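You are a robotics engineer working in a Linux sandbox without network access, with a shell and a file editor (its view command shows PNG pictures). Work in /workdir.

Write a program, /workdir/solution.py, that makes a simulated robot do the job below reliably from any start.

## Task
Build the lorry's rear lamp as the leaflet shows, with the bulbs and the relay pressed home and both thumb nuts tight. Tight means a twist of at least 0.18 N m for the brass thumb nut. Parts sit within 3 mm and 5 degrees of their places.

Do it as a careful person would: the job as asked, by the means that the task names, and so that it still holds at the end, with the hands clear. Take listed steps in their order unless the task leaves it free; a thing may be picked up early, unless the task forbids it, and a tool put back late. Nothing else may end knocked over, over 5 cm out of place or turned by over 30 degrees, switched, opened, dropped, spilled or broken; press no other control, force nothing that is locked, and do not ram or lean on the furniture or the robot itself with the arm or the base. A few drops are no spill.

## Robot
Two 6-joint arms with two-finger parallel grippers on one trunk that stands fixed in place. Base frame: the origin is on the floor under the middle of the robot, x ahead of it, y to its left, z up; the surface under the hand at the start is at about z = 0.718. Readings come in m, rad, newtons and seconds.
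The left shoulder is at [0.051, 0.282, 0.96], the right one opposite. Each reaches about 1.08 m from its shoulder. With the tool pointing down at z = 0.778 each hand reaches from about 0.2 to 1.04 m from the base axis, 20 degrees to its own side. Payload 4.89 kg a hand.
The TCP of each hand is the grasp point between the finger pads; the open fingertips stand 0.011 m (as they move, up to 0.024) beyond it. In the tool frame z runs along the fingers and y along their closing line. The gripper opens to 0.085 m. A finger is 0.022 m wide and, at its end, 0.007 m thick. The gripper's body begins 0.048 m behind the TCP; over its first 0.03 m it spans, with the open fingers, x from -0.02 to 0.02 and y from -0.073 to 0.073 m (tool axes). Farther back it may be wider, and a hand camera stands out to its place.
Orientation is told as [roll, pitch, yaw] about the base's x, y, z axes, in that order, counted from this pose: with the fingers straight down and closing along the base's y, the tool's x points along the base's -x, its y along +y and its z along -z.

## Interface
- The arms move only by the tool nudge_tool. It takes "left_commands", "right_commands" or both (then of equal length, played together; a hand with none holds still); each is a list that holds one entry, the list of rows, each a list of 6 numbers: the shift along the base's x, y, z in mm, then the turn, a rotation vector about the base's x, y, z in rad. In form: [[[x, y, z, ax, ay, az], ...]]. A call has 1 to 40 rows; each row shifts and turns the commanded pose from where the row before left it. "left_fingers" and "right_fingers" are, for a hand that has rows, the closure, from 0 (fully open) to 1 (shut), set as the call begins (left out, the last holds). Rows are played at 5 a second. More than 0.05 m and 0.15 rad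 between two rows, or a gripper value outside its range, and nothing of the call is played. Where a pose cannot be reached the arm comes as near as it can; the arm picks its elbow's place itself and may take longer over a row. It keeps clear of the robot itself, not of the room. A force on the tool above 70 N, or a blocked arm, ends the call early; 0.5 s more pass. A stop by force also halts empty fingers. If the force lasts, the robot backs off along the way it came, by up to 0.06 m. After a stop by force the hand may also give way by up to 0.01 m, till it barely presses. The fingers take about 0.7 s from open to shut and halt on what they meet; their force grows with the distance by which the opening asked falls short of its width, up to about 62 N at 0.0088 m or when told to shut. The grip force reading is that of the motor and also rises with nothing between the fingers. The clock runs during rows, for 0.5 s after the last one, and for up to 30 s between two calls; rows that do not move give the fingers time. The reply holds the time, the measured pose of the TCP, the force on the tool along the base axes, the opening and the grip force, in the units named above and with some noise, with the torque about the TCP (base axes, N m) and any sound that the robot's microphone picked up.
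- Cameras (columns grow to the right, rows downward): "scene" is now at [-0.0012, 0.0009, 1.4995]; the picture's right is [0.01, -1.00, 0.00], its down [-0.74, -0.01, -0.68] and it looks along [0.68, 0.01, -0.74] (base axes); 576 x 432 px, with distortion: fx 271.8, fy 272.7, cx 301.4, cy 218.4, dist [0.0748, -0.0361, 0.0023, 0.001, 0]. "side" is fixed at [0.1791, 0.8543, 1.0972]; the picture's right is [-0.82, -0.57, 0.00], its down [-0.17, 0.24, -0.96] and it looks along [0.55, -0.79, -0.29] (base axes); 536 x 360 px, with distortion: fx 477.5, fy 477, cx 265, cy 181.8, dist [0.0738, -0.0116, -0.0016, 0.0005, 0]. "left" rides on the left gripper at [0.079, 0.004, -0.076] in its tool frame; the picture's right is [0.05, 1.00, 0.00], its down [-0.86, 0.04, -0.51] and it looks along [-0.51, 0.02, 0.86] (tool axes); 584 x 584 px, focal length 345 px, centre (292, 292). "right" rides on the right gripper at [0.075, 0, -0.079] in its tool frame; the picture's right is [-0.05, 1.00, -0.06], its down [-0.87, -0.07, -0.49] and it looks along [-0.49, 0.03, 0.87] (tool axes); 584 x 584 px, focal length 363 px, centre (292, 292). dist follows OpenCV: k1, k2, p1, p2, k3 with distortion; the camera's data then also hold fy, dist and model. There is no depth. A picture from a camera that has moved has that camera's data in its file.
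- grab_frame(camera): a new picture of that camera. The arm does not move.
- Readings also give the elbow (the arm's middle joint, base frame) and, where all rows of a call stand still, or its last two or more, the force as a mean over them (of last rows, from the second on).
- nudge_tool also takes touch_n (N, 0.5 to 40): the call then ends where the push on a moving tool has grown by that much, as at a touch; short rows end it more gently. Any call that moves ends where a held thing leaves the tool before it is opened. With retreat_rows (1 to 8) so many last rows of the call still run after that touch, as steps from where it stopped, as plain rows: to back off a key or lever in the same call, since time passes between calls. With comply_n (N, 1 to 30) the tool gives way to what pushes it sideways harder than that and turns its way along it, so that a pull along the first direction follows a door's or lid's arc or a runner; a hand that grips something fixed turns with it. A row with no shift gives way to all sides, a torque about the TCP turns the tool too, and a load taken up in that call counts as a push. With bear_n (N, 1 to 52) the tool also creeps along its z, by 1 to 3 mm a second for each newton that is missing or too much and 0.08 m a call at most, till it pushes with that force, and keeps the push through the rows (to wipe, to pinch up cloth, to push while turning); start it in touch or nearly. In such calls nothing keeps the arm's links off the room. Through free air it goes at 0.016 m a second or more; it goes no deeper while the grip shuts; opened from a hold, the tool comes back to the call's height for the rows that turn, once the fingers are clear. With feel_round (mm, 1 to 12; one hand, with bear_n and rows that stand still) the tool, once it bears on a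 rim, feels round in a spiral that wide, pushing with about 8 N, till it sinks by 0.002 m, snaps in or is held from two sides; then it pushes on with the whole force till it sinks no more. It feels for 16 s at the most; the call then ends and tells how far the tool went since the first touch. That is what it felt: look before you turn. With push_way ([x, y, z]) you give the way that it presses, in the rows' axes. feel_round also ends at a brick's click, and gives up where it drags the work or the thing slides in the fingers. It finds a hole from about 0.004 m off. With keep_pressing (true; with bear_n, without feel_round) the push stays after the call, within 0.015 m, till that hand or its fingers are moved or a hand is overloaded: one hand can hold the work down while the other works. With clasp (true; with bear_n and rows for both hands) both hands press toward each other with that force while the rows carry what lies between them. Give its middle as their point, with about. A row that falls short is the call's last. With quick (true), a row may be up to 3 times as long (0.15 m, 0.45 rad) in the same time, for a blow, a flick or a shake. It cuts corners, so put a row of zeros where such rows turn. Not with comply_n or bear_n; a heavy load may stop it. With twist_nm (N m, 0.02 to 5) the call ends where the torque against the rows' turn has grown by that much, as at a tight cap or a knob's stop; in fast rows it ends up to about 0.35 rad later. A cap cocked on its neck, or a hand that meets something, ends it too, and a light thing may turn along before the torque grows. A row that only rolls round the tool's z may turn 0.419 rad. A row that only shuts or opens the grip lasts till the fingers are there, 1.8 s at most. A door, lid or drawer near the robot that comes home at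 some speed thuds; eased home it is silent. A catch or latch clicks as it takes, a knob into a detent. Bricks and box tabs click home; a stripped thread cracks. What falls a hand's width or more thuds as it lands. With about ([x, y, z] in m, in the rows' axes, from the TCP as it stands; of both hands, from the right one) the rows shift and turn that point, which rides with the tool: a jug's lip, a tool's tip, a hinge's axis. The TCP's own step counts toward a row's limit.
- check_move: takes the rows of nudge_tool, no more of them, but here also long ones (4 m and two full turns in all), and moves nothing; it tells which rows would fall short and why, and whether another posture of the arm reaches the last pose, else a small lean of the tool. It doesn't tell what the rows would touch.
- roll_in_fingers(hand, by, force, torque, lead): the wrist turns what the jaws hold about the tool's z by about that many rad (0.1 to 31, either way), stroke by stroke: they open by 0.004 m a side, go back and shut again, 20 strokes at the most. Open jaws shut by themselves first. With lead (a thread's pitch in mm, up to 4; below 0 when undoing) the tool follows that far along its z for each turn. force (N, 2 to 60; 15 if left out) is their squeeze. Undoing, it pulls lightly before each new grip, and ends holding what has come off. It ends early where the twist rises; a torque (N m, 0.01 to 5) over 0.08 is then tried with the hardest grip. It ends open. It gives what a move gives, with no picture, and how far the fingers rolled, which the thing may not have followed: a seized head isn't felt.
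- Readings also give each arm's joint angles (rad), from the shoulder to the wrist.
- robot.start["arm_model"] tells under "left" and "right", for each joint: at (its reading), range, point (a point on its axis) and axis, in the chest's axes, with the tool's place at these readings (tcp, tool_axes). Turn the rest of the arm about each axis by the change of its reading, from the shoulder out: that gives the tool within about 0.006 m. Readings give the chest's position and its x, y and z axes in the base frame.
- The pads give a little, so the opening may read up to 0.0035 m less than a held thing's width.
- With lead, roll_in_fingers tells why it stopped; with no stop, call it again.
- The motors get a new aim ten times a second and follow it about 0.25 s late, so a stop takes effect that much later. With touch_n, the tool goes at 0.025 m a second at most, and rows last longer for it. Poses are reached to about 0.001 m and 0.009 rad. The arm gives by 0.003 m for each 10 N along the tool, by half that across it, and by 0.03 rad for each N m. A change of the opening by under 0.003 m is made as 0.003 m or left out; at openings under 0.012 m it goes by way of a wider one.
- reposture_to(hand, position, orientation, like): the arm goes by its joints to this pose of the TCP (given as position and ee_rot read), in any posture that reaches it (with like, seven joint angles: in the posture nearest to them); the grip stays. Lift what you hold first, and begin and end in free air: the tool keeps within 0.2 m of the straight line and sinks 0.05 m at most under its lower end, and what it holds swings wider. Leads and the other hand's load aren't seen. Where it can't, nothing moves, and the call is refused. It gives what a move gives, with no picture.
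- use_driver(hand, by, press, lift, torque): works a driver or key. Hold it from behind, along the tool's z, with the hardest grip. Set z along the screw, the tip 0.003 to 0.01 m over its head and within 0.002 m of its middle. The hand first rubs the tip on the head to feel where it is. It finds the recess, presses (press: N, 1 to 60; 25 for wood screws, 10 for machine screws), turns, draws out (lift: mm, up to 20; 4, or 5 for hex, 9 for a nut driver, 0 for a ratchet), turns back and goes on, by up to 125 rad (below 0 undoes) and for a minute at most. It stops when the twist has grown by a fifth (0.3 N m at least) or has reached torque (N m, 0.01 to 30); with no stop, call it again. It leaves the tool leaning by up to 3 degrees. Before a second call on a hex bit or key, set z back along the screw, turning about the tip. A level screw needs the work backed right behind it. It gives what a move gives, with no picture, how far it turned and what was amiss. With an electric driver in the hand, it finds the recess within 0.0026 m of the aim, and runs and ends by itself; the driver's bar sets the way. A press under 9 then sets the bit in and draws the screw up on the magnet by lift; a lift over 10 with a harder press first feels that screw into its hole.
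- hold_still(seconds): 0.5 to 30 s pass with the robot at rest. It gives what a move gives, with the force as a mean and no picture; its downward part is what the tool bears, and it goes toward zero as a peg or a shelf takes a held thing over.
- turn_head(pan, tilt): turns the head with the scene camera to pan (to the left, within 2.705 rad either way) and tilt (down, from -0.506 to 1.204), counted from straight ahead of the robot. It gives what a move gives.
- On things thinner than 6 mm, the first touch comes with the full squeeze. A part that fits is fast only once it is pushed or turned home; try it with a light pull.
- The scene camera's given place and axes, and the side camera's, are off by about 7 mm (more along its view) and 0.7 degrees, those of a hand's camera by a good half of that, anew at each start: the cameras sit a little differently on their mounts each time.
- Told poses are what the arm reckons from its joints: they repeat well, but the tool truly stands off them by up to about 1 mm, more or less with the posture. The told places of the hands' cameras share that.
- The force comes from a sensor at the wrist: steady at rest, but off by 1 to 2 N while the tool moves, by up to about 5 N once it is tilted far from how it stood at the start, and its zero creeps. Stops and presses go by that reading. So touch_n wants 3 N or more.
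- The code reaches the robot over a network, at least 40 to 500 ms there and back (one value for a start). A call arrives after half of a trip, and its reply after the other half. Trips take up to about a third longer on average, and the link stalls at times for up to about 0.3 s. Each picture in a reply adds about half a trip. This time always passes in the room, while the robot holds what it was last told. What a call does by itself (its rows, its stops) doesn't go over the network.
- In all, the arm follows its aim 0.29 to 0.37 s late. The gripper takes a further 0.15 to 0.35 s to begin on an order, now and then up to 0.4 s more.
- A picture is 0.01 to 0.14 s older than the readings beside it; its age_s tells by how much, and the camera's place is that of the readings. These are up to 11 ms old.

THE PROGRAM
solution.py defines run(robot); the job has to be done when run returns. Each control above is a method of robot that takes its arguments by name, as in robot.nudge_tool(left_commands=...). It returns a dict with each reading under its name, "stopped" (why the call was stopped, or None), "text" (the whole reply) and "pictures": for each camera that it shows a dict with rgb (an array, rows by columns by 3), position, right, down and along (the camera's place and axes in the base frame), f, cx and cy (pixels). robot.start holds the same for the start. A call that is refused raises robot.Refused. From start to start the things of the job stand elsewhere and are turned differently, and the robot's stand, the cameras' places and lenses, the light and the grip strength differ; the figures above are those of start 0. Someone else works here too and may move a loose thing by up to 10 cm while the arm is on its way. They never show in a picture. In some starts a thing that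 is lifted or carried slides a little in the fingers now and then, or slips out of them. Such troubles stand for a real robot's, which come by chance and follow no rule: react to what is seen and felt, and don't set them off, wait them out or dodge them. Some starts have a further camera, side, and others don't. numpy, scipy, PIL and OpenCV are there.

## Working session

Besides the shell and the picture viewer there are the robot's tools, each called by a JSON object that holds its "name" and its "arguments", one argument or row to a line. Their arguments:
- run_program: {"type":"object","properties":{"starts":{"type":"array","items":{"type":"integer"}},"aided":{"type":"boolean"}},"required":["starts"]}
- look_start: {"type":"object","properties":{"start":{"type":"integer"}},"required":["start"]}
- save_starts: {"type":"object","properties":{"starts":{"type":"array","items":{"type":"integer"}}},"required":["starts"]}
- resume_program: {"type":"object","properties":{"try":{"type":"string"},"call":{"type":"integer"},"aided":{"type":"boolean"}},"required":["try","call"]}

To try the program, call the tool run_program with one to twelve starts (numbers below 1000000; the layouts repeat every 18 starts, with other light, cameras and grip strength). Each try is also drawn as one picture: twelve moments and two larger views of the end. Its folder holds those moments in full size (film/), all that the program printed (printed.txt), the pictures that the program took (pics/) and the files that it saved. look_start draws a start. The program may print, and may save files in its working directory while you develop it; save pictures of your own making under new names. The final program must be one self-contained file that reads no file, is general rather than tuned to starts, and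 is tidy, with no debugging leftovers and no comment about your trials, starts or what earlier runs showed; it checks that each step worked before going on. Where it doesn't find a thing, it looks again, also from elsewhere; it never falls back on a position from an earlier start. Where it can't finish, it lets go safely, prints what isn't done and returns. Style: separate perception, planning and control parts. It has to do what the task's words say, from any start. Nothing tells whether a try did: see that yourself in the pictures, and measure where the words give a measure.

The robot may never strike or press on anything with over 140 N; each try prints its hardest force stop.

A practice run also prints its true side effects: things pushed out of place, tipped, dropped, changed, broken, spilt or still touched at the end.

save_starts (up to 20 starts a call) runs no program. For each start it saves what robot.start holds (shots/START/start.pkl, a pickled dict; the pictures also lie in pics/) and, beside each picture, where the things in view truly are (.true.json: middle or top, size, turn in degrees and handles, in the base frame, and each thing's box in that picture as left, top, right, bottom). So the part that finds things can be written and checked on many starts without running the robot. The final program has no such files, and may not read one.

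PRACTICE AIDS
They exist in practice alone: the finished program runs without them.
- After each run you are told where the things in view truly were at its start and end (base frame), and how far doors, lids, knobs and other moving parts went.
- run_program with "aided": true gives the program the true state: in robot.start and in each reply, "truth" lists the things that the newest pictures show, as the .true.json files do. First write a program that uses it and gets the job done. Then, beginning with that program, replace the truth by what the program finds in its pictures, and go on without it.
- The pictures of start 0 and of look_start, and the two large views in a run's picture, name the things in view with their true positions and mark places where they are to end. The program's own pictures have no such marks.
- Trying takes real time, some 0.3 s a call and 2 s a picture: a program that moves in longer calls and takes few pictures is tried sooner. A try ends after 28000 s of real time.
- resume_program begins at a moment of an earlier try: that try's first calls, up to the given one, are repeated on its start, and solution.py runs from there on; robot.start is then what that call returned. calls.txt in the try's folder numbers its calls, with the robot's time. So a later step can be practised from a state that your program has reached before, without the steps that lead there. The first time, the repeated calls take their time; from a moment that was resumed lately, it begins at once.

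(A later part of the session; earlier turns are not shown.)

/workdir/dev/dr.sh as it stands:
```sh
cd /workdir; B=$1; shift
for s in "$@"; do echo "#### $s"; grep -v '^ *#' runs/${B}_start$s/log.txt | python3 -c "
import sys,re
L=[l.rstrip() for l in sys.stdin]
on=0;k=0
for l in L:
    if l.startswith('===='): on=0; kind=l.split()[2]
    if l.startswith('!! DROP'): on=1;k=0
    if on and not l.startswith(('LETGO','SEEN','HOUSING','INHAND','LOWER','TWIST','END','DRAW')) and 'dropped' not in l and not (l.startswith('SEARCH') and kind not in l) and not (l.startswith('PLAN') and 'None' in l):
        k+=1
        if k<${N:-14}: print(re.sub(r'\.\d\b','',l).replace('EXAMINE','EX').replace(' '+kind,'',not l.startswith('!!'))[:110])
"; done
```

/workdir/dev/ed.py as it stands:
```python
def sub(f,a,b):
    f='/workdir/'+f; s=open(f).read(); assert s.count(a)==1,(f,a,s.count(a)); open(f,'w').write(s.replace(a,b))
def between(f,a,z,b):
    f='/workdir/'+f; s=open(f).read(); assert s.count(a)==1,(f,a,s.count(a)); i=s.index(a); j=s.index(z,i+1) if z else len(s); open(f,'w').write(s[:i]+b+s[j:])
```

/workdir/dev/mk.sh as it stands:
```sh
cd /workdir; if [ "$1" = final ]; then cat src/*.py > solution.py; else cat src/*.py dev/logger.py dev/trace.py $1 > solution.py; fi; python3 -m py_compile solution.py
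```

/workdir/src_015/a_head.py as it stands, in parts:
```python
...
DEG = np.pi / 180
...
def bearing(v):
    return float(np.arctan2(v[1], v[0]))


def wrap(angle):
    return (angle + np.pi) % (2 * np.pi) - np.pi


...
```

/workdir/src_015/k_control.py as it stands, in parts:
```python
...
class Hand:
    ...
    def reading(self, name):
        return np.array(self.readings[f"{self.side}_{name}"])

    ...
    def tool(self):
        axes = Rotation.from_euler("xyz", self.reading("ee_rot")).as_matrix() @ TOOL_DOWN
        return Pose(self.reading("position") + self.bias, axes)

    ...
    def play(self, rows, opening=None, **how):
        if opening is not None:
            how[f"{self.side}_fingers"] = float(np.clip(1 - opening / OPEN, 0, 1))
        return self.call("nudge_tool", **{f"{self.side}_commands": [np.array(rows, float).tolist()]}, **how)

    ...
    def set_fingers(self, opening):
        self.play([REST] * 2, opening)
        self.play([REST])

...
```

```bash
cd /workdir && grep TWIST runs/016_*/log.txt | cut -c6-200; python3 - <<'EOF'
exec(open('/workdir/dev/ed.py').read())
between('dev/drops.py',"            for i in range(14):","            hand.set_fingers(0.036)","""            a0=bearing(hand.tool.x); st=hand.play([np.r_[0,0,0,0,0,-0.02]]*15,twist_nm=0.22); T=[st,round(float(hand.reading('wrist_torque')[2]-t0),2),round(wrap(bearing(hand.tool.x)-a0)/DEG,1)]
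""")
EOF
sh dev/mk.sh && timeout 500 python3 dev/fake.py 3 0.1 2>&1 | tail -8; sh dev/mk.sh dev/drops.py; df -h /workdir | tail -1
```

```text
016_start103/log.txt:TWIST [-0.09, 0.16, 0.12, 0.23] -71.0 -71.0
016_start103/log.txt:TWIST [-0.08, 0.08, -0.01, 0.11, 0.11, 0.08, -0.02, 0.03, 0.11, -0.04, 0.08, -0.05, -0.1, 0.04] 21.0 21.0
016_start104/log.txt:TWIST [0.11, -0.03, 0.1, 0.12, -0.03, 0.04, 0.09, -0.05, 0.08, -0.08, 0.11, 0.09, 0.01, 0.06] -127.0 -127.0
016_start104/log.txt:TWIST [0.01, 0.09, 0.14, 0.26] -120.0 -121.0
016_start93/log.txt:TWIST [0.0, -0.04, 0.1, -0.11, 0.09, 0.15, 0.13, 0.14, 0.13, 0.15, 0.17, 0.12, 0.21] -34.0 -35.0
016_start93/log.txt:TWIST [-0.12, 0.02, 0.06, -0.1, 0.08, -0.05, 0.14, 0.08, -0.01, 0.15, 0.11, 0.08, 0.1, 0.11] 175.0 175.0
016_start96/log.txt:TWIST [0.07, 0.17, 0.43] 99.0 99.0
016_start96/log.txt:TWIST [0.29] -79.0 -79.0
Stopped: a bulb is not fast: it did not stand in its socket.
Not done: left bulb, middle bulb, right bulb, left lens, middle lens, right lens, bezel, left thumb nut, right thumb nut, relay.
time 338.19999999999965 pics 76
/dev/vda        252G  9.5G   72G  12% /
```

```bash
cd /workdir && cat dev/fake.py | cut -c1-220
```

```text
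# dry run of solution.py with an ideal kinematic robot, stale pictures and stubbed perception (catches crashes only)
import sys,os,pickle,json,numpy as np
from scipy.spatial.transform import Rotation as Rt
s=int(sys.argv[1]); chaos=float(sys.argv[2]) if len(sys.argv)>2 else 0; st=pickle.load(open(f'/workdir/shots/{s}/start.pkl','rb')); rng=np.random.default_rng(s)
truth=list({(t['name'],tuple(t['centre'])):t for c in ('scene','left','right') for t in json.load(open(f'/workdir/shots/{s}/pics/000_{c}.true.json'))['things']}.values())
class Fake:
    class Refused(Exception): pass
    def __init__(f): f.start=dict(st,truth=truth); f.r={k:v for k,v in st.items() if k not in('pictures','arm_model')}; f.pics=0
    def nudge_tool(f,**kw):
        stop=None; fr=sys._getframe(); names=[]
        while fr: names.append(fr.f_code.co_name); fr=fr.f_back
        for h in ('left','right'):
            if h+'_commands' in kw:
                rows=np.array(kw[h+'_commands'][0]); k=3 if kw.get('quick') else 1
                assert len(rows)<=40 and np.linalg.norm(rows[:,:3],axis=1).max()<=50*k and np.linalg.norm(rows[:,3:],axis=1).max()<=.15*k,rows
                R=Rt.from_euler('xyz',f.r[h+'_ee_rot']); d=rows[:,:3].sum(0)/1000
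                for r in rows: R=Rt.from_rotvec(r[3:])*R
                if kw.get('touch_n') and ('touch_down' in names or 'feel_top' in names): d[2]+=(0.008 if 'touch_down' in names else .006)+0.015*(rng.random()<chaos*3); stop='touch'
                f.r[h+'_ee_rot']=list(R.as_euler('xyz')); f.r[h+'_position']=list(np.array(f.r[h+'_position'])+d); f.r['time']+=len(rows)*.2+.8
                if h+'_fingers' in kw:
                    grip='take' in names and 'set_fingers' in names
                    f.r[h+'_opening']=.085*(1-kw[h+'_fingers'])+0.005*grip; f.r[h+'_gripper_force']=20*grip
                elif rng.random()<chaos: f.r[h+'_gripper_force']=0
        return dict(f.r,stopped=stop,heard='snap' if rng.random()<.3 else None)
    def hold_still(f,**kw): return dict(f.r,stopped=None)
    def turn_head(f,**kw): return dict(f.r,stopped=None)
    def roll_in_fingers(f,**kw): return dict(f.r,stopped='the twist at the wrist rose to the torque asked for' if rng.random()<.5 else None,**{'fingers rolled':20})
    def grab_frame(f,camera): f.pics+=1; return dict(pictures={camera:st['pictures'][camera]},truth=truth)
os.makedirs('/tmp/fk%d'%s,exist_ok=True); os.chdir('/tmp/fk%d'%s); g={}
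src=open('/workdir/solution.py').read(); stub='''
_h=[t for t in TRUTH if 'housing' in t['name']][0]; _sc=_h['size'][0]/0.33; _S=Pose(np.r_[_h['centre'][:2],_h['foot_top_z'][0]+0.015*_sc],turn(EZ*_h['yaw']*DEG))
def calibrate(views,guess): return Pose(),_S,_sc,np.ones(len(views))
def find_parts(site,parts,*a,**k):
    for p,t in zip(parts,sorted([t for t in TRUTH if parts[0].kind.name in t['name']],key=lambda t:t['name'])):
        p.pose=p.kind.resting(turn(EZ*t['yaw']*DEG)@turn(EY*p.kind.tilts[0]*DEG),site.floor(np.array(t['centre']))+EZ*0.01*(p.kind.name=='bezel'))
def examine(site,part,views): return part.pose if RNG.random()>CHAOS else None
def _ok(f,r): return lambda *a:(f(*a),r(*a))[1]
seen_at=_ok(seen_at,lambda *a:RNG.random()>CHAOS); housing_near=_ok(housing_near,lambda site,*a:site.housing.shifted(RNG.normal(0,.0003,3)*(1,1,0)))
'''
i=src.find('\nimport pickle as _pk'); i=len(src) if i<0 else i
g.update(TRUTH=truth,RNG=rng,CHAOS=chaos); exec(compile(src[:i],'/workdir/solution.py','exec'),g); exec(stub,g); exec(src[i:],g); r=Fake(); g['run'](r); print('time',r.r['time'],'pics',r.pics)
```

{"name": "run_program", "arguments": {
  "starts": [91,92,93,95,96,99,100,101,103,104,106,107],
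  "aided": true
}}

```text
start 91: the program ran to its end; ended at 1033 s after 487 calls; force stops 0; side effects: rear bulb2 on the floor; picture: runs/017_start91/film.png
truly, at the start (base frame, m): lamp reflector middle [0.465, 0.272, 0.732], turned 5.0 degrees; amber lamp lens middle [0.723, -0.404, 0.755], turned -169.0 degrees; lamp reflector middle [0.687, 0.164, 0.741], turned -173.0 degrees; red lamp lens middle [0.959, -0.421, 0.75], turned 152.0 degrees; lamp reflector middle [0.906, 0.194, 0.732], turned -38.0 degrees; white lamp lens middle [0.512, -0.255, 0.746], turned 132.0 degrees; chrome lamp bezel middle [0.858, -0.084, 0.743], turned 104.0 degrees; lamp bulb middle [0.577, -0.157, 0.73], turned -150.0 degrees; lamp bulb middle [0.727, 0.298, 0.73], turned 124.0 degrees; lamp bulb middle [0.697, 0.302, 0.73], turned -144.0 degrees; brass thumb nut middle [0.774, -0.51, 0.727], turned -116.0 degrees; brass thumb nut middle [0.846, -0.567, 0.727], turned -40.0 degrees; flasher relay middle [0.851, -0.283, 0.742], turned -131.0 degrees; rear lamp housing middle [0.704, -0.114, 0.748], turned -84.0 degrees; lamp kit board middle [0.754, -0.109, 0.732], turned -84.0 degrees
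truly, at the end (base frame, m): lamp reflector middle [0.717, -0.038, 0.756], turned -19.0 degrees; amber lamp lens middle [0.724, -0.404, 0.755], turned -169.0 degrees; lamp reflector middle [0.735, -0.186, 0.756], turned 155.0 degrees; red lamp lens middle [0.959, -0.421, 0.75], turned 152.0 degrees; lamp reflector middle [0.726, -0.112, 0.756], turned -172.0 degrees; white lamp lens middle [0.512, -0.255, 0.746], turned 132.0 degrees; chrome lamp bezel middle [0.859, -0.084, 0.743], turned 104.0 degrees; lamp bulb middle [0.718, -0.037, 0.766], turned -149.0 degrees; lamp bulb middle [0.726, -0.112, 0.766], turned 163.0 degrees; lamp bulb middle [0.819, 1.125, 0.01], turned -31.0 degrees; brass thumb nut middle [0.774, -0.51, 0.727], turned -116.0 degrees; brass thumb nut middle [0.846, -0.567, 0.727], turned -40.0 degrees; flasher relay middle [0.852, -0.283, 0.742], turned -131.0 degrees
truly, parts that move: brown carton back wall turns from 90 (shut) to 0 (open) degrees: 178 at the start, 178 to 178 on the way, 178 at the end
Stopped: a bulb is not to be found.
Not done: right bulb, left lens, middle lens, right lens, bezel, left thumb nut, right thumb nut, relay.

start 92: the program ran to its end; ended at 1007 s after 540 calls; force stops 0; side effects: none; picture: runs/017_start92/film.png
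truly, at the start (base frame, m): lamp reflector middle [0.827, 0.376, 0.725], turned 173.0 degrees; amber lamp lens middle [0.849, -0.431, 0.748], turned -146.0 degrees; lamp reflector middle [0.658, 0.092, 0.725], turned -43.0 degrees; red lamp lens middle [0.758, -0.393, 0.748], turned 86.0 degrees; lamp reflector middle [0.964, 0.226, 0.734], turned -171.0 degrees; white lamp lens middle [0.644, -0.295, 0.744], turned -4.0 degrees; chrome lamp bezel middle [0.931, -0.06, 0.736], turned 81.0 degrees; lamp bulb middle [0.872, 0.14, 0.731], turned 119.0 degrees; lamp bulb middle [0.9, 0.263, 0.731], turned -56.0 degrees; lamp bulb middle [0.817, 0.135, 0.731], turned 170.0 degrees; brass thumb nut middle [0.936, -0.258, 0.728], turned -68.0 degrees; brass thumb nut middle [1.015, -0.355, 0.719], turned -147.0 degrees; flasher relay middle [0.822, -0.262, 0.735], turned -127.0 degrees; rear lamp housing middle [0.78, -0.062, 0.742], turned -93.0 degrees
truly, at the end (base frame, m): lamp reflector middle [0.804, -0.062, 0.749], turned 107.0 degrees; amber lamp lens middle [0.807, 0.017, 0.764], turned -110.0 degrees; lamp reflector middle [0.801, -0.142, 0.749], turned -30.0 degrees; red lamp lens middle [0.168, 0.07, 0.075], turned -65.0 degrees; lamp reflector middle [0.807, 0.017, 0.749], turned 137.0 degrees; white lamp lens middle [0.645, -0.295, 0.744], turned -4.0 degrees; chrome lamp bezel middle [0.931, -0.06, 0.736], turned 81.0 degrees; lamp bulb middle [0.804, -0.063, 0.76], turned 54.0 degrees; lamp bulb middle [0.807, 0.017, 0.76], turned 28.0 degrees; lamp bulb middle [0.801, -0.142, 0.76], turned 32.0 degrees; brass thumb nut middle [0.936, -0.258, 0.728], turned -68.0 degrees; brass thumb nut middle [1.015, -0.355, 0.719], turned -147.0 degrees;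 flasher relay middle [0.822, -0.262, 0.735], turned -134.0 degrees; teal bike shorts middle [0.769, -0.633, 0.745], its own corners (two of the hem, then the upper outer ends) [[0.722, -0.621, 0.713], [0.723, -0.739, 0.713], [0.831, -0.758, 0.716], [0.863, -0.61, 0.715]], the middle of its top edge [0.787, -0.711, 0.713], 19% lying open
truly, parts that move: brown carton left bottom flap turns from 90 (shut) to 0 (open) degrees: 0 at the start, 0 to 0 on the way, 0 at the end
Stopped: a lens is not to be found.
Not done: middle lens, right lens, bezel, left thumb nut, right thumb nut, relay.

start 93: the program ran to its end; ended at 1692 s after 712 calls; force stops 0; side effects: none; picture: runs/017_start93/film.png
truly, at the start (base frame, m): lamp reflector middle [0.709, 0.331, 0.727], turned 5.0 degrees; amber lamp lens middle [0.737, -0.388, 0.751], turned 175.0 degrees; lamp reflector middle [0.816, 0.203, 0.736], turned 149.0 degrees; red lamp lens middle [0.585, -0.472, 0.751], turned -80.0 degrees; lamp reflector middle [0.834, 0.332, 0.727], turned 130.0 degrees; white lamp lens middle [0.408, -0.187, 0.742], turned 149.0 degrees; chrome lamp bezel middle [0.847, -0.103, 0.738], turned 77.0 degrees; lamp bulb middle [0.563, 0.025, 0.725], turned -56.0 degrees; lamp bulb middle [0.918, 0.175, 0.728], turned 24.0 degrees; lamp bulb middle [0.655, 0.103, 0.734], turned 72.0 degrees; brass thumb nut middle [0.788, -0.286, 0.731], turned -54.0 degrees; brass thumb nut middle [0.865, -0.33, 0.731], turned 155.0 degrees; flasher relay middle [0.895, -0.47, 0.728], turned 155.0 degrees; teal bike shorts middle [0.669, -0.681, 0.747], its own corners (two of the hem, then the upper outer ends) [[0.622, -0.668, 0.716], [0.622, -0.786, 0.716], [0.73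, -0.806, 0.719], [0.763, -0.658, 0.717]], the middle of its top edge [0.686, -0.758, 0.716], 19% lying open; rear lamp housing middle [0.686, -0.11, 0.744], turned -93.0 degrees; lamp kit board middle [0.739, -0.113, 0.727], turned -93.0 degrees
truly, at the end (base frame, m): lamp reflector middle [0.706, -0.19, 0.752], turned -58.0 degrees; amber lamp lens middle [0.712, -0.03, 0.767], turned -147.0 degrees; lamp reflector middle [0.709, -0.11, 0.752], turned 60.0 degrees; red lamp lens middle [0.709, -0.109, 0.767], turned 155.0 degrees; lamp reflector middle [0.713, -0.03, 0.752], turned 78.0 degrees; white lamp lens middle [0.705, -0.19, 0.767], turned 175.0 degrees; chrome lamp bezel middle [0.709, -0.11, 0.748], turned 87.0 degrees; lamp bulb middle [0.706, -0.19, 0.763], turned -95.0 degrees; lamp bulb middle [0.71, -0.111, 0.763], turned -2.0 degrees; lamp bulb middle [0.714, -0.031, 0.763], turned 116.0 degrees; brass thumb nut middle [0.717, 0.035, 0.761], turned -35.0 degrees; brass thumb nut middle [0.702, -0.256, 0.761], turned 137.0 degrees; flasher relay middle [0.642, -0.147, 0.757], turned -92.0 degrees; teal bike shorts middle [0.669, -0.681, 0.747], its own corners (two of the hem, then the upper outer ends) [[0.622, -0.668, 0.716], [0.622, -0.786, 0.716], [0.73, -0.806, 0.719], [0.763, -0.658, 0.717]], the middle of its top edge [0.686, -0.758, 0.716], 19% lying open
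truly, parts that move: brown carton back wall turns from 90 (shut) to 0 (open) degrees: 178 at the start, 178 to 178 on the way, 178 at the end; brown carton back bottom flap turns from 90 (shut) to 0 (open) degrees: 0 at the start, 0 to 0 on the way, 0 at the end
The lamp is built.

start 95: the program ran to its end; ended at 1513 s after 682 calls; force stops 0; side effects: none; picture: runs/017_start95/film.png
truly, at the start (base frame, m): lamp reflector middle [0.67, 0.367, 0.732], turned 37.0 degrees; amber lamp lens middle [0.809, -0.353, 0.75], turned -140.0 degrees; lamp reflector middle [0.934, 0.221, 0.736], turned -178.0 degrees; red lamp lens middle [0.645, -0.327, 0.75], turned 20.0 degrees; lamp reflector middle [0.779, 0.448, 0.727], turned -95.0 degrees; white lamp lens middle [0.623, -0.209, 0.747], turned -92.0 degrees; chrome lamp bezel middle [0.916, -0.028, 0.738], turned 105.0 degrees; lamp bulb middle [0.696, 0.231, 0.734], turned -176.0 degrees; lamp bulb middle [0.848, 0.179, 0.734], turned -54.0 degrees; lamp bulb middle [0.795, 0.332, 0.734], turned 140.0 degrees; brass thumb nut middle [0.975, -0.348, 0.721], turned -179.0 degrees; brass thumb nut middle [0.903, -0.384, 0.73], turned 134.0 degrees; flasher relay middle [0.888, -0.442, 0.728], turned 43.0 degrees; rear lamp housing middle [0.753, -0.01, 0.744], turned -95.0 degrees; teal bike shorts middle [0.721, -0.581, 0.747], its own corners (two of the hem, then the upper outer ends) [[0.674, -0.566, 0.715], [0.67, -0.685, 0.715], [0.777, -0.707, 0.719], [0.815, -0.56, 0.717]], the middle of its top edge [0.736, -0.659, 0.715], 19% lying open; lamp kit board middle [0.806, -0.015, 0.726], turned -95.0 degrees
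truly, at the end (base frame, m): lamp reflector middle [0.771, -0.091, 0.751], turned -20.0 degrees; amber lamp lens middle [0.784, 0.066, 0.766], turned -97.0 degrees; lamp reflector middle [0.778, -0.012, 0.751], turned 128.0 degrees; red lamp lens middle [0.778, -0.012, 0.766], turned 77.0 degrees; lamp reflector middle [0.784, 0.066, 0.751], turned 110.0 degrees; white lamp lens middle [0.77, -0.091, 0.766], turned -28.0 degrees; chrome lamp bezel middle [0.777, -0.013, 0.748], turned 85.0 degrees; lamp bulb middle [0.771, -0.091, 0.762], turned 146.0 degrees; lamp bulb middle [0.778, -0.012, 0.762], turned -149.0 degrees; lamp bulb middle [0.784, 0.066, 0.762], turned 118.0 degrees; brass thumb nut middle [0.789, 0.131, 0.76], turned 160.0 degrees; brass thumb nut middle [0.766, -0.155, 0.76], turned 132.0 degrees; flasher relay middle [0.71, -0.046, 0.756], turned -95.0 degrees; teal bike shorts middle [0.721, -0.581, 0.747], its own corners (two of the hem, then the upper outer ends) [[0.674, -0.566, 0.715], [0.67, -0.685, 0.715], [0.777, -0.707, 0.719], [0.815, -0.56, 0.717]], the middle of its top edge [0.736, -0.659, 0.715], 19% lying open
truly, parts that move: brown carton left wall turns from 90 (shut) to 0 (open) degrees: 2 at the start, 2 to 2 on the way, 2 at the end; brown carton back bottom flap turns from 90 (shut) to 0 (open) degrees: 0 at the start, 0 to 0 on the way, 0 at the end
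The lamp is built.

start 96: the program ran to its end; ended at 679 s after 339 calls; force stops 0; side effects: none; picture: runs/017_start96/film.png
truly, at the start (base frame, m): lamp reflector middle [0.408, 0.238, 0.728], turned -95.0 degrees; amber lamp lens middle [0.649, -0.099, 0.751], turned -114.0 degrees; lamp reflector middle [0.852, 0.562, 0.728], turned -103.0 degrees; red lamp lens middle [0.926, -0.158, 0.742], turned -73.0 degrees; lamp reflector middle [0.821, 0.341, 0.736], turned 138.0 degrees; white lamp lens middle [0.635, -0.192, 0.751], turned -179.0 degrees; chrome lamp bezel middle [0.798, 0.158, 0.738], turned 105.0 degrees; lamp bulb middle [0.904, 0.387, 0.726], turned -147.0 degrees; lamp bulb middle [0.534, 0.43, 0.726], turned -142.0 degrees; lamp bulb middle [0.662, 0.5, 0.734], turned -159.0 degrees; brass thumb nut middle [0.776, -0.093, 0.731], turned 130.0 degrees; brass thumb nut middle [0.715, -0.13, 0.731], turned 5.0 degrees; flasher relay middle [0.836, -0.245, 0.729], turned -149.0 degrees; rear lamp housing middle [0.658, 0.154, 0.744], turned -91.0 degrees; lamp kit board middle [0.71, 0.153, 0.727], turned -91.0 degrees; teal bike shorts middle [0.66, -0.417, 0.748], its own corners (two of the hem, then the upper outer ends) [[0.613, -0.406, 0.717], [0.616, -0.524, 0.717], [0.725, -0.54, 0.72], [0.753, -0.391, 0.718]], the middle of its top edge [0.68, -0.494, 0.717], 19% lying open
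truly, at the end (base frame, m): lamp reflector middle [0.683, 0.23, 0.752], turned -130.0 degrees; amber lamp lens middle [0.649, -0.099, 0.751], turned -114.0 degrees; lamp reflector middle [0.68, 0.078, 0.752], turned 145.0 degrees; red lamp lens middle [0.926, -0.158, 0.742], turned -73.0 degrees; lamp reflector middle [0.681, 0.154, 0.752], turned 76.0 degrees; white lamp lens middle [0.635, -0.192, 0.751], turned -179.0 degrees; chrome lamp bezel middle [0.798, 0.158, 0.738], turned 105.0 degrees; lamp bulb middle [0.868, 0.199, 0.726], turned 12.0 degrees; lamp bulb middle [0.534, 0.43, 0.726], turned -142.0 degrees; lamp bulb middle [0.683, 0.23, 0.762], turned 165.0 degrees; brass thumb nut middle [0.776, -0.093, 0.731], turned 130.0 degrees; brass thumb nut middle [0.715, -0.13, 0.731], turned 5.0 degrees; flasher relay middle [0.836, -0.245, 0.729], turned -149.0 degrees; teal bike shorts middle [0.66, -0.417, 0.748], its own corners (two of the hem, then the upper outer ends) [[0.613, -0.406, 0.717], [0.616, -0.524, 0.717], [0.725, -0.54, 0.72], [0.753, -0.391, 0.718]], the middle of its top edge [0.68, -0.494, 0.717], 19% lying open; folded orange bike shorts middle [0.487, -0.739, 0.739], turned 0.0 degrees; folded black bike shorts middle [0.49, -0.758, 0.723], turned -2.0 degrees
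truly, parts that move: brown carton back bottom flap turns from 90 (shut) to 0 (open) degrees: 0 at the start, 0 to 0 on the way, 0 at the end
Stopped: a bulb did not get to its seat: no grip has room.
Not done: middle bulb, right bulb, left lens, middle lens, right lens, bezel, left thumb nut, right thumb nut, relay.

start 99: the program ran to its end; ended at 1507 s after 679 calls; force stops 0; side effects: none; picture: runs/017_start99/film.png
truly, at the start (base frame, m): lamp reflector middle [0.609, 0.426, 0.739], turned -22.0 degrees; amber lamp lens middle [0.74, -0.121, 0.754], turned -124.0 degrees; lamp reflector middle [0.563, 0.246, 0.736], turned 100.0 degrees; red lamp lens middle [0.773, -0.281, 0.754], turned 4.0 degrees; lamp reflector middle [0.792, 0.447, 0.739], turned -58.0 degrees; white lamp lens middle [0.628, -0.151, 0.754], turned -16.0 degrees; chrome lamp bezel middle [0.856, 0.123, 0.741], turned 89.0 degrees; lamp bulb middle [0.745, 0.342, 0.752], turned -78.0 degrees; lamp bulb middle [0.661, 0.53, 0.728], turned 80.0 degrees; lamp bulb middle [0.804, 0.327, 0.737], turned -147.0 degrees; brass thumb nut middle [1.069, -0.205, 0.725], turned -57.0 degrees; brass thumb nut middle [0.864, -0.106, 0.734], turned 116.0 degrees; flasher relay middle [0.902, -0.199, 0.74], turned -118.0 degrees; rear lamp housing middle [0.692, 0.085, 0.747], turned -83.0 degrees; lamp kit board middle [0.745, 0.092, 0.73], turned -83.0 degrees
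truly, at the end (base frame, m): lamp reflector middle [0.715, 0.089, 0.755], turned -81.0 degrees; amber lamp lens middle [0.706, 0.168, 0.77], turned -109.0 degrees; lamp reflector middle [0.725, 0.01, 0.755], turned 42.0 degrees; red lamp lens middle [0.715, 0.089, 0.77], turned -24.0 degrees; lamp reflector middle [0.706, 0.168, 0.755], turned -96.0 degrees; white lamp lens middle [0.724, 0.011, 0.77], turned 35.0 degrees; chrome lamp bezel middle [0.716, 0.089, 0.751], turned 97.0 degrees; lamp bulb middle [0.725, 0.01, 0.766], turned -84.0 degrees; lamp bulb middle [0.706, 0.167, 0.766], turned 1.0 degrees; lamp bulb middle [0.716, 0.089, 0.766], turned 166.0 degrees; brass thumb nut middle [0.698, 0.232, 0.763], turned -89.0 degrees; brass thumb nut middle [0.733, -0.055, 0.763], turned -165.0 degrees; flasher relay middle [0.656, 0.042, 0.759], turned -83.0 degrees; teal bike shorts middle [0.776, -0.48, 0.75], its own corners (two of the hem, then the upper outer ends) [[0.727, -0.475, 0.719], [0.747, -0.592, 0.719], [0.857, -0.592, 0.722], [0.864, -0.441, 0.72]], the middle of its top edge [0.806, -0.553, 0.719], 19% lying open
truly, parts that move: brown carton back bottom flap turns from 90 (shut) to 0 (open) degrees: 0 at the start, 0 to 0 on the way, 0 at the end; brown carton back wall turns from 90 (shut) to 0 (open) degrees: 178 at the start, 178 to 178 on the way, 178 at the end
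The lamp is built.

start 100: the program ran to its end; ended at 1619 s after 703 calls; force stops 0; side effects: none; picture: runs/017_start100/film.png
truly, at the start (base frame, m): lamp reflector middle [0.837, 0.418, 0.727], turned 87.0 degrees; amber lamp lens middle [0.838, -0.223, 0.75], turned 66.0 degrees; lamp reflector middle [0.665, 0.27, 0.735], turned -34.0 degrees; red lamp lens middle [0.652, -0.34, 0.75], turned -177.0 degrees; lamp reflector middle [0.904, 0.36, 0.735], turned -77.0 degrees; white lamp lens middle [0.587, -0.171, 0.746], turned -74.0 degrees; chrome lamp bezel middle [0.861, -0.021, 0.737], turned -76.0 degrees; lamp bulb middle [0.853, 0.279, 0.733], turned 104.0 degrees; lamp bulb middle [0.747, 0.348, 0.733], turned 72.0 degrees; lamp bulb middle [0.915, 0.232, 0.733], turned -27.0 degrees; brass thumb nut middle [0.783, -0.38, 0.73], turned -143.0 degrees; brass thumb nut middle [1.001, -0.34, 0.721], turned 61.0 degrees; flasher relay middle [0.754, -0.204, 0.736], turned 133.0 degrees; rear lamp housing middle [0.719, -0.012, 0.743], turned -93.0 degrees; lamp kit board middle [0.772, -0.015, 0.726], turned -93.0 degrees; teal bike shorts middle [0.7, -0.583, 0.747], its own corners (two of the hem, then the upper outer ends) [[0.653, -0.57, 0.715], [0.652, -0.688, 0.715], [0.76, -0.708, 0.718], [0.795, -0.561, 0.717]], the middle of its top edge [0.717, -0.661, 0.715], 19% lying open
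truly, at the end (base frame, m): lamp reflector middle [0.742, -0.013, 0.751], turned 18.0 degrees; amber lamp lens middle [0.747, 0.067, 0.766], turned 166.0 degrees; lamp reflector middle [0.738, -0.091, 0.751], turned -60.0 degrees; red lamp lens middle [0.743, -0.012, 0.766], turned -26.0 degrees; lamp reflector middle [0.747, 0.066, 0.751], turned -126.0 degrees; white lamp lens middle [0.738, -0.091, 0.766], turned -10.0 degrees; chrome lamp bezel middle [0.743, -0.013, 0.747], turned -94.0 degrees; lamp bulb middle [0.739, -0.092, 0.762], turned 150.0 degrees; lamp bulb middle [0.747, 0.066, 0.762], turned 149.0 degrees; lamp bulb middle [0.743, -0.013, 0.762], turned -1.0 degrees; brass thumb nut middle [0.735, -0.156, 0.759], turned 158.0 degrees; brass thumb nut middle [0.751, 0.131, 0.759], turned 33.0 degrees; flasher relay middle [0.676, -0.048, 0.756], turned -92.0 degrees; teal bike shorts middle [0.7, -0.583, 0.747], its own corners (two of the hem, then the upper outer ends) [[0.653, -0.57, 0.715], [0.652, -0.688, 0.715], [0.76, -0.708, 0.718], [0.795, -0.561, 0.717]], the middle of its top edge [0.717, -0.661, 0.715], 19% lying open
truly, parts that move: brown carton back wall turns from 90 (shut) to 0 (open) degrees: 178 at the start, 178 to 178 on the way, 178 at the end
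The lamp is built.

start 101: the program ran to its end; ended at 1505 s after 629 calls; force stops 0; side effects: none; picture: runs/017_start101/film.png
truly, at the start (base frame, m): lamp reflector middle [0.655, 0.136, 0.729], turned -16.0 degrees; amber lamp lens middle [0.779, -0.413, 0.752], turned -83.0 degrees; lamp reflector middle [0.842, 0.24, 0.738], turned -27.0 degrees; red lamp lens middle [0.962, -0.391, 0.748], turned -153.0 degrees; lamp reflector middle [1.042, 0.195, 0.729], turned 167.0 degrees; white lamp lens middle [0.634, -0.208, 0.743], turned 107.0 degrees; chrome lamp bezel middle [0.943, -0.089, 0.739], turned -105.0 degrees; lamp bulb middle [0.866, 0.357, 0.727], turned -3.0 degrees; lamp bulb middle [0.799, 0.369, 0.727], turned 52.0 degrees; lamp bulb middle [0.878, 0.13, 0.736], turned -39.0 degrees; brass thumb nut middle [0.909, -0.315, 0.732], turned -80.0 degrees; brass thumb nut middle [0.823, -0.349, 0.732], turned -150.0 degrees; flasher relay middle [0.853, -0.414, 0.739], turned -120.0 degrees; teal bike shorts middle [0.739, -0.625, 0.75], its own corners (two of the hem, then the upper outer ends) [[0.693, -0.61, 0.718], [0.686, -0.728, 0.718], [0.793, -0.753, 0.721], [0.834, -0.607, 0.72]], the middle of its top edge [0.752, -0.703, 0.718], 19% lying open; rear lamp housing middle [0.786, -0.055, 0.745], turned -96.0 degrees; lamp kit board middle [0.836, -0.061, 0.729], turned -96.0 degrees
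truly, at the end (base frame, m): lamp reflector middle [0.807, -0.058, 0.753], turned -68.0 degrees; amber lamp lens middle [0.817, 0.015, 0.767], turned -44.0 degrees; lamp reflector middle [0.817, 0.016, 0.753], turned -140.0 degrees; red lamp lens middle [0.808, -0.059, 0.767], turned -48.0 degrees; lamp reflector middle [0.798, -0.133, 0.753], turned 106.0 degrees; white lamp lens middle [0.799, -0.133, 0.767], turned 133.0 degrees; chrome lamp bezel middle [0.808, -0.059, 0.749], turned -97.0 degrees; lamp bulb middle [0.817, 0.016, 0.763], turned -37.0 degrees; lamp bulb middle [0.808, -0.059, 0.763], turned -12.0 degrees; lamp bulb middle [0.799, -0.133, 0.763], turned 147.0 degrees; brass thumb nut middle [0.824, 0.077, 0.76], turned -30.0 degrees; brass thumb nut middle [0.791, -0.194, 0.76], turned -94.0 degrees; flasher relay middle [0.742, -0.088, 0.757], turned -97.0 degrees; teal bike shorts middle [0.739, -0.625, 0.75], its own corners (two of the hem, then the upper outer ends) [[0.693, -0.61, 0.718], [0.686, -0.728, 0.718], [0.793, -0.753, 0.721], [0.834, -0.607, 0.72]], the middle of its top edge [0.752, -0.703, 0.718], 19% lying open
truly, parts that move: brown carton back bottom flap turns from 90 (shut) to 0 (open) degrees: 0 at the start, 0 to 0 on the way, 0 at the end
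The lamp is built.

start 103: the program ran to its end; ended at 1741 s after 750 calls; force stops 0; side effects: none; picture: runs/017_start103/film.png
truly, at the start (base frame, m): lamp reflector middle [0.704, 0.313, 0.733], turned 136.0 degrees; amber lamp lens middle [0.832, -0.288, 0.748], turned 57.0 degrees; lamp reflector middle [0.948, 0.428, 0.724], turned -17.0 degrees; red lamp lens middle [0.658, -0.333, 0.748], turned 45.0 degrees; lamp reflector middle [0.968, 0.235, 0.732], turned -50.0 degrees; white lamp lens middle [0.711, -0.254, 0.748], turned -101.0 degrees; chrome lamp bezel middle [0.895, -0.044, 0.735], turned 97.0 degrees; lamp bulb middle [0.787, 0.393, 0.722], turned -127.0 degrees; lamp bulb middle [0.622, 0.214, 0.722], turned 45.0 degrees; lamp bulb middle [0.87, 0.312, 0.731], turned -106.0 degrees; brass thumb nut middle [0.93, -0.407, 0.728], turned 22.0 degrees; brass thumb nut middle [0.98, -0.313, 0.719], turned 102.0 degrees; flasher relay middle [0.809, -0.463, 0.725], turned 59.0 degrees; rear lamp housing middle [0.745, -0.018, 0.741], turned -93.0 degrees; lamp kit board middle [0.799, -0.02, 0.724], turned -93.0 degrees
truly, at the end (base frame, m): lamp reflector middle [0.772, 0.062, 0.749], turned 149.0 degrees; amber lamp lens middle [0.771, 0.063, 0.764], turned 87.0 degrees; lamp reflector middle [0.768, -0.018, 0.749], turned 46.0 degrees; red lamp lens middle [0.768, -0.017, 0.764], turned 135.0 degrees; lamp reflector middle [0.765, -0.098, 0.749], turned -104.0 degrees; white lamp lens middle [0.765, -0.097, 0.764], turned -69.0 degrees; chrome lamp bezel middle [0.768, -0.017, 0.745], turned 87.0 degrees; lamp bulb middle [0.769, -0.018, 0.76], turned 152.0 degrees; lamp bulb middle [0.765, -0.098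, 0.76], turned 88.0 degrees; lamp bulb middle [0.772, 0.062, 0.76], turned 147.0 degrees; brass thumb nut middle [0.775, 0.128, 0.758], turned -146.0 degrees; brass thumb nut middle [0.762, -0.164, 0.758], turned 45.0 degrees; flasher relay middle [0.701, -0.055, 0.754], turned -93.0 degrees; teal bike shorts middle [0.732, -0.589, 0.744], its own corners (two of the hem, then the upper outer ends) [[0.685, -0.576, 0.712], [0.685, -0.695, 0.712], [0.794, -0.714, 0.716], [0.826, -0.566, 0.714]], the middle of its top edge [0.75, -0.666, 0.713], 19% lying open
truly, parts that move: brown carton back bottom flap turns from 90 (shut) to 0 (open) degrees: 0 at the start, 0 to 0 on the way, 0 at the end
The lamp is built.

start 104: the program ran to its end; ended at 1525 s after 595 calls; force stops 0; side effects: none; picture: runs/017_start104/film.png
truly, at the start (base frame, m): lamp reflector middle [0.924, 0.324, 0.736], turned -163.0 degrees; amber lamp lens middle [0.599, -0.221, 0.742], turned 124.0 degrees; lamp reflector middle [0.989, 0.386, 0.727], turned -59.0 degrees; red lamp lens middle [0.839, -0.264, 0.751], turned 50.0 degrees; lamp reflector middle [0.924, 0.213, 0.736], turned -111.0 degrees; white lamp lens middle [0.737, -0.368, 0.751], turned 173.0 degrees; chrome lamp bezel middle [0.925, 0.031, 0.738], turned 104.0 degrees; lamp bulb middle [0.746, 0.292, 0.734], turned 68.0 degrees; lamp bulb middle [0.82, 0.283, 0.734], turned 4.0 degrees; lamp bulb middle [0.638, 0.388, 0.725], turned 111.0 degrees; brass thumb nut middle [0.629, -0.081, 0.722], turned 14.0 degrees; brass thumb nut middle [0.96, -0.276, 0.731], turned -156.0 degrees; flasher relay middle [0.935, -0.371, 0.737], turned -114.0 degrees; rear lamp housing middle [0.763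, -0.004, 0.744], turned -87.0 degrees; lamp kit board middle [0.815, -0.002, 0.727], turned -87.0 degrees
truly, at the end (base frame, m): lamp reflector middle [0.782, 0.074, 0.751], turned 151.0 degrees; amber lamp lens middle [0.783, 0.074, 0.766], turned 151.0 degrees; lamp reflector middle [0.786, -0.003, 0.751], turned -113.0 degrees; red lamp lens middle [0.787, -0.003, 0.766], turned 117.0 degrees; lamp reflector middle [0.791, -0.08, 0.751], turned 163.0 degrees; white lamp lens middle [0.791, -0.081, 0.766], turned -107.0 degrees; chrome lamp bezel middle [0.786, -0.003, 0.748], turned 93.0 degrees; lamp bulb middle [0.786, -0.003, 0.762], turned 155.0 degrees; lamp bulb middle [0.782, 0.074, 0.762], turned 77.0 degrees; lamp bulb middle [0.79, -0.08, 0.762], turned 33.0 degrees; brass thumb nut middle [0.779, 0.138, 0.76], turned -95.0 degrees; brass thumb nut middle [0.794, -0.144, 0.76], turned -159.0 degrees; flasher relay middle [0.725, -0.045, 0.756], turned -87.0 degrees; teal bike shorts middle [0.806, -0.574, 0.748], its own corners (two of the hem, then the upper outer ends) [[0.758, -0.566, 0.716], [0.769, -0.684, 0.716], [0.879, -0.692, 0.719], [0.897, -0.541, 0.718]], the middle of its top edge [0.831, -0.649, 0.716], 19% lying open
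truly, parts that move: brown carton left bottom flap turns from 90 (shut) to 0 (open) degrees: 0 at the start, 0 to 0 on the way, 0 at the end; brown carton back wall turns from 90 (shut) to 0 (open) degrees: 178 at the start, 178 to 178 on the way, 178 at the end; brown carton back top flap turns from 90 (shut) to 0 (open) degrees: 0 at the start, 0 to 0 on the way, 0 at the end
The lamp is built.

start 106: the program ran to its end; ended at 1570 s after 680 calls; force stops 0; side effects: none; picture: runs/017_start106/film.png
truly, at the start (base frame, m): lamp reflector middle [1.007, 0.358, 0.739], turned 89.0 degrees; amber lamp lens middle [0.707, -0.385, 0.756], turned -142.0 degrees; lamp reflector middle [0.596, -0.01, 0.733], turned 132.0 degrees; red lamp lens middle [0.713, -0.282, 0.756], turned 125.0 degrees; lamp reflector middle [0.602, 0.158, 0.733], turned 93.0 degrees; white lamp lens middle [0.833, -0.334, 0.756], turned 74.0 degrees; chrome lamp bezel middle [0.934, -0.049, 0.744], turned -104.0 degrees; lamp bulb middle [0.94, 0.161, 0.739], turned -97.0 degrees; lamp bulb middle [0.909, 0.38, 0.731], turned -163.0 degrees; lamp bulb middle [0.709, 0.307, 0.735], turned -135.0 degrees; brass thumb nut middle [0.877, -0.396, 0.736], turned -58.0 degrees; brass thumb nut middle [0.848, -0.255, 0.736], turned -88.0 degrees; flasher relay middle [0.963, -0.298, 0.743], turned -37.0 degrees; rear lamp housing middle [0.79, -0.024, 0.75], turned -93.0 degrees
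truly, at the end (base frame, m): lamp reflector middle [0.809, -0.103, 0.757], turned -21.0 degrees; amber lamp lens middle [0.818, 0.054, 0.772], turned -116.0 degrees; lamp reflector middle [0.818, 0.053, 0.757], turned 109.0 degrees; red lamp lens middle [0.813, -0.025, 0.772], turned 169.0 degrees; lamp reflector middle [0.814, -0.025, 0.757], turned 81.0 degrees; white lamp lens middle [0.809, -0.103, 0.772], turned 119.0 degrees; chrome lamp bezel middle [0.813, -0.025, 0.754], turned -93.0 degrees; lamp bulb middle [0.819, 0.053, 0.768], turned 121.0 degrees; lamp bulb middle [0.814, -0.025, 0.768], turned 141.0 degrees; lamp bulb middle [0.809, -0.103, 0.768], turned 176.0 degrees; brass thumb nut middle [0.806, -0.168, 0.766], turned -53.0 degrees; brass thumb nut middle [0.823, 0.118, 0.766], turned -86.0 degrees; flasher relay middle [0.747, -0.06, 0.762], turned -94.0 degrees; teal bike shorts middle [0.77, -0.595, 0.753], its own corners (two of the hem, then the upper outer ends) [[0.723, -0.582, 0.721], [0.722, -0.7, 0.721], [0.83, -0.72, 0.725], [0.864, -0.572, 0.723]], the middle of its top edge [0.787, -0.672, 0.721], 19% lying open
truly, parts that move: brown carton left bottom flap turns from 90 (shut) to 0 (open) degrees: 0 at the start, 0 to 0 on the way, 0 at the end; brown carton back bottom flap turns from 90 (shut) to 0 (open) degrees: 0 at the start, 0 to 0 on the way, 0 at the end
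The lamp is built.

start 107: the program ran to its end; ended at 1524 s after 683 calls; force stops 0; side effects: none; picture: runs/017_start107/film.png
truly, at the start (base frame, m): lamp reflector middle [0.6, 0.409, 0.743], turned 107.0 degrees; amber lamp lens middle [0.676, -0.233, 0.757], turned -114.0 degrees; lamp reflector middle [0.897, 0.55, 0.734], turned -9.0 degrees; red lamp lens middle [0.877, -0.303, 0.748], turned 31.0 degrees; lamp reflector middle [0.56, 0.514, 0.734], turned -23.0 degrees; white lamp lens middle [0.725, -0.11, 0.757], turned 79.0 degrees; chrome lamp bezel middle [0.848, 0.12, 0.745], turned -87.0 degrees; lamp bulb middle [0.592, 0.292, 0.735], turned -146.0 degrees; lamp bulb middle [0.716, 0.459, 0.741], turned -70.0 degrees; lamp bulb middle [0.709, 0.532, 0.732], turned -18.0 degrees; brass thumb nut middle [0.818, -0.07, 0.737], turned 126.0 degrees; brass thumb nut middle [0.963, -0.242, 0.729], turned -89.0 degrees; flasher relay middle [0.946, -0.164, 0.735], turned -117.0 degrees; rear lamp housing middle [0.701, 0.113, 0.75], turned -87.0 degrees; lamp kit board middle [0.752, 0.116, 0.734], turned -87.0 degrees
truly, at the end (base frame, m): lamp reflector middle [0.72, 0.192, 0.758], turned 61.0 degrees; amber lamp lens middle [0.72, 0.192, 0.772], turned -86.0 degrees; lamp reflector middle [0.726, 0.041, 0.758], turned -93.0 degrees; red lamp lens middle [0.723, 0.117, 0.772], turned 91.0 degrees; lamp reflector middle [0.723, 0.116, 0.758], turned -57.0 degrees; white lamp lens middle [0.726, 0.041, 0.772], turned -87.0 degrees; chrome lamp bezel middle [0.723, 0.117, 0.754], turned -88.0 degrees; lamp bulb middle [0.726, 0.04, 0.768], turned 163.0 degrees; lamp bulb middle [0.72, 0.191, 0.768], turned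 -31.0 degrees; lamp bulb middle [0.723, 0.116, 0.768], turned 129.0 degrees; brass thumb nut middle [0.729, -0.022, 0.766], turned -152.0 degrees; brass thumb nut middle [0.717, 0.253, 0.766], turned -19.0 degrees; flasher relay middle [0.662, 0.075, 0.762], turned -87.0 degrees; teal bike shorts middle [0.739, -0.457, 0.755], its own corners (two of the hem, then the upper outer ends) [[0.691, -0.449, 0.723], [0.702, -0.566, 0.723], [0.812, -0.575, 0.726], [0.83, -0.425, 0.725]], the middle of its top edge [0.764, -0.532, 0.723], 19% lying open; folded orange bike shorts middle [0.587, -0.789, 0.746], turned 4.0 degrees; folded black bike shorts middle [0.591, -0.808, 0.729], turned 1.0 degrees
truly, parts that move: brown carton back bottom flap turns from 90 (shut) to 0 (open) degrees: 0 at the start, 0 to 0 on the way, 0 at the end
The lamp is built.
```

```bash
cd /workdir; grep TWIST runs/017_*/log.txt | cut -c10-200; N=14 sh dev/dr.sh 017 96 92 | cut -c1-110; grep -h '^!!' runs/017_*/log.txt | grep -v DROP | sed 's/#[0-9]*//' | sort | uniq -c; grep -h 'EXAMINE.*thumb' runs/017_*/log.txt | grep -v ' t[0-4] .* T0' | cut -c1-120
```

```text
start100/log.txt:TWIST ['stopped in row 3 (right hand): the torque grew by the amount asked; the commanded pose is now the measured one', -0.16, -0.7] 34.0 33.0
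start100/log.txt:TWIST ['stopped in row 3 (right hand): the torque grew by the amount asked; the commanded pose is now the measured one', -0.18, -0.3] 158.0 158.0
start101/log.txt:TWIST ['stopped in row 3 (left hand): the torque grew by the amount asked; the commanded pose is now the measured one', -0.33, -1.0] -30.0 -30.0
start101/log.txt:TWIST ['stopped in row 4 (right hand): the torque grew by the amount asked; the commanded pose is now the measured one', -0.4, -2.5] -94.0 -94.0
start103/log.txt:TWIST ['stopped in row 2 (right hand): the torque grew by the amount asked; the commanded pose is now the measured one', 0.03, 0.0] -146.0 -146.0
start103/log.txt:TWIST ['stopped in row 3 (right hand): the torque grew by the amount asked; the commanded pose is now the measured one', -0.23, -0.8] 45.0 45.0
start104/log.txt:TWIST ['stopped in row 4 (left hand): the torque grew by the amount asked; the commanded pose is now the measured one', -0.24, -3.1] -96.0 -95.0
start104/log.txt:TWIST ['stopped in row 7 (right hand): the torque grew by the amount asked; the commanded pose is now the measured one', -0.09, -7.0] -159.0 -159.0
start106/log.txt:TWIST ['stopped in row 3 (left hand): the torque grew by the amount asked; the commanded pose is now the measured one', -0.1, -0.5] -85.0 -86.0
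start106/log.txt:TWIST ['stopped in row 2 (right hand): the torque grew by the amount asked; the commanded pose is now the measured one', -0.16, -0.6] -53.0 -53.0
start107/log.txt:TWIST ['stopped in row 3 (left hand): the torque grew by the amount asked; the commanded pose is now the measured one', -0.23, -0.7] -19.0 -19.0
start107/log.txt:TWIST ['stopped in row 3 (left hand): the torque grew by the amount asked; the commanded pose is now the measured one', -0.35, -1.1] -152.0 -152.0
start93/log.txt:TWIST ['stopped in row 5 (right hand): the torque grew by the amount asked; the commanded pose is now the measured one', -0.13, -3.4] -35.0 -35.0
start93/log.txt:TWIST ['stopped in row 3 (right hand): the torque grew by the amount asked; the commanded pose is now the measured one', -0.24, -0.9] 137.0 137.0
start95/log.txt:TWIST ['stopped in row 2 (left hand): the torque grew by the amount asked; the commanded pose is now the measured one', -0.15, -0.3] 160.0 160.0
start95/log.txt:TWIST ['stopped in row 3 (right hand): the torque grew by the amount asked; the commanded pose is now the measured one', -0.17, -1.0] 133.0 132.0
start99/log.txt:TWIST ['stopped in row 3 (left hand): the torque grew by the amount asked; the commanded pose is now the measured one', -0.23, -1.3] -87.0 -89.0
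start99/log.txt:TWIST ['stopped in row 3 (left hand): the torque grew by the amount asked; the commanded pose is now the measured one', -0.23, -0.9] -165.0 -165.0
#### 96
!! DROP reflector #95 8 16 [ -82. -150.   62.]
EX #104 at[ -64 -154 -11. ] t0 err[ 0. -0 0] T0 s0.31
PLAN L c0 tilt0/0 w47 op63/63 seat
NOTSEEN #109 at[ -64 -154 -11. ] t0 err[44. 46 0] T0 s-0.00 [-0. -0. -0.]
!! take Mishap it was no longer where it had been seen #109
EX #116 None was at[ -64 -154 -11. ] t0 err[44. 46 0] T0
SEARCH #122 False [[-14, -199, -4]]
EX #126 at[ -14 -199 -11. ] t0 err[ 0 -0 0] T0 s0.42
PLAN L c0 tilt0/0 w47 op63/63 seat
!! DROP bulb #245 17 34 [-121.  155.   99.]
EX #254 None was at[-139 152 4. ] t54 err[-62 84 16] T81
SEARCH #260 False [[-61, 217, -12]]
EX #264 at[-51 219 -13] t80 err[-0 0 0] T81 s0.39
EX #271 at[-51 220. -13] t80 err[-0. 0 0] T81 s0.38
EX #278 at[-52. 219 -13] t80 err[-0 0 0] T81 s0.40
EX #285 at[-51 219 -13] t80 err[-0 0 0] T81 s0.41
EX #292 at[-52. 219 -13] t80 err[-0 0 0] T81 s0.41
EX #299 at[-51 219 -13] t80 err[-0 0 0] T81 s0.39
EX #306 at[-52. 220. -13] t80 err[0. 0 0] T81 s0.36
EX #313 at[-51 219 -13] t80 err[-0 0 0] T81 s0.41
EX #320 at[-52. 219 -13] t80 err[-0 0 0] T81 s0.41
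EX #327 at[-51 219 -13] t80 err[-0 0 0] T81 s0.36
#### 92
!! DROP reflector #97 11 15 [-128.   57.   61.]
EX #106 at[-128. 55 13. ] t0 err[ 0 0 -1. ] T0 s0.33
PLAN L c0 tilt0/0 w49 op65/65 seat
!! DROP bulb #235 4 18 [-208.   59.   60.]
EX #244 at[-217 78 -4] t80 err[-0 0 -0] T81 s0.49
PLAN L c49 tilt15/0 w25 op41/41 [-219. -243.  -17.]
EX #267 at[-222 -219 -13] t80 err[ 0 0. -1] T81 s0.34
PLAN L c3 tilt45/35 w25 op41/41 seat
!! DROP lens #411 15 20 [55. 19. 92.]
EX #420 None was at[55 18 28] t0 err[ -10 -134 -1. ] T0
SEARCH #426 False []
SEARCH #426 True []
EX #430 None was at[55 18 28] t0 err[ -10 -134 -1. ] T0
SEARCH #436 False []
SEARCH #436 True []
SEARCH #470 False [[241, -128, 22]]
SEARCH #470 True []
SEARCH #470 False []
SEARCH #470 True []
SEARCH #504 False [[241, -128, 20]]
SEARCH #504 True []
      1 !! bring Trouble a bulb did not get to its seat: no grip has room 
      1 !! bring Trouble a bulb is not to be found 
      1 !! bring Trouble a lens is not to be found 
      1 !! do_step Trouble a bulb did not get to its seat: no grip has room 
      1 !! do_step Trouble a bulb is not to be found 
      1 !! do_step Trouble a lens is not to be found 
     31 !! set_down Mishap dropped 
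      4 !! take Mishap it was no longer where it had been seen 
      2 !! take Mishap the fingers did not close on it 
EXAMINE #497 thumb nut None was at[ 74.5 100.4 -7.5] t0 err[-44.3 -21.9 -0.1] T180
EXAMINE #507 thumb nut at[ 50.4 143.9 -6.3] t179 err[0.3 0. 1.1] T180 s0.48
EXAMINE #525 thumb nut at[ 51.8 145.1 -7.5] t180 err[ 0.4 -0.4 -0.1] T180 s0.47
EXAMINE #544 thumb nut None was at[ 55.1 -212.2 -10.9] t90 err[-0.1 0.4 0.5] T90
EXAMINE #554 thumb nut at[ 56. -211.7 -7.5] t92 err[ 0.4 -0.4 3.9] T90 s0.32
EXAMINE #572 thumb nut at[ 57.8 -202.3 -11. ] t90 err[3.6 1.3 0.4] T90 s0.28
```

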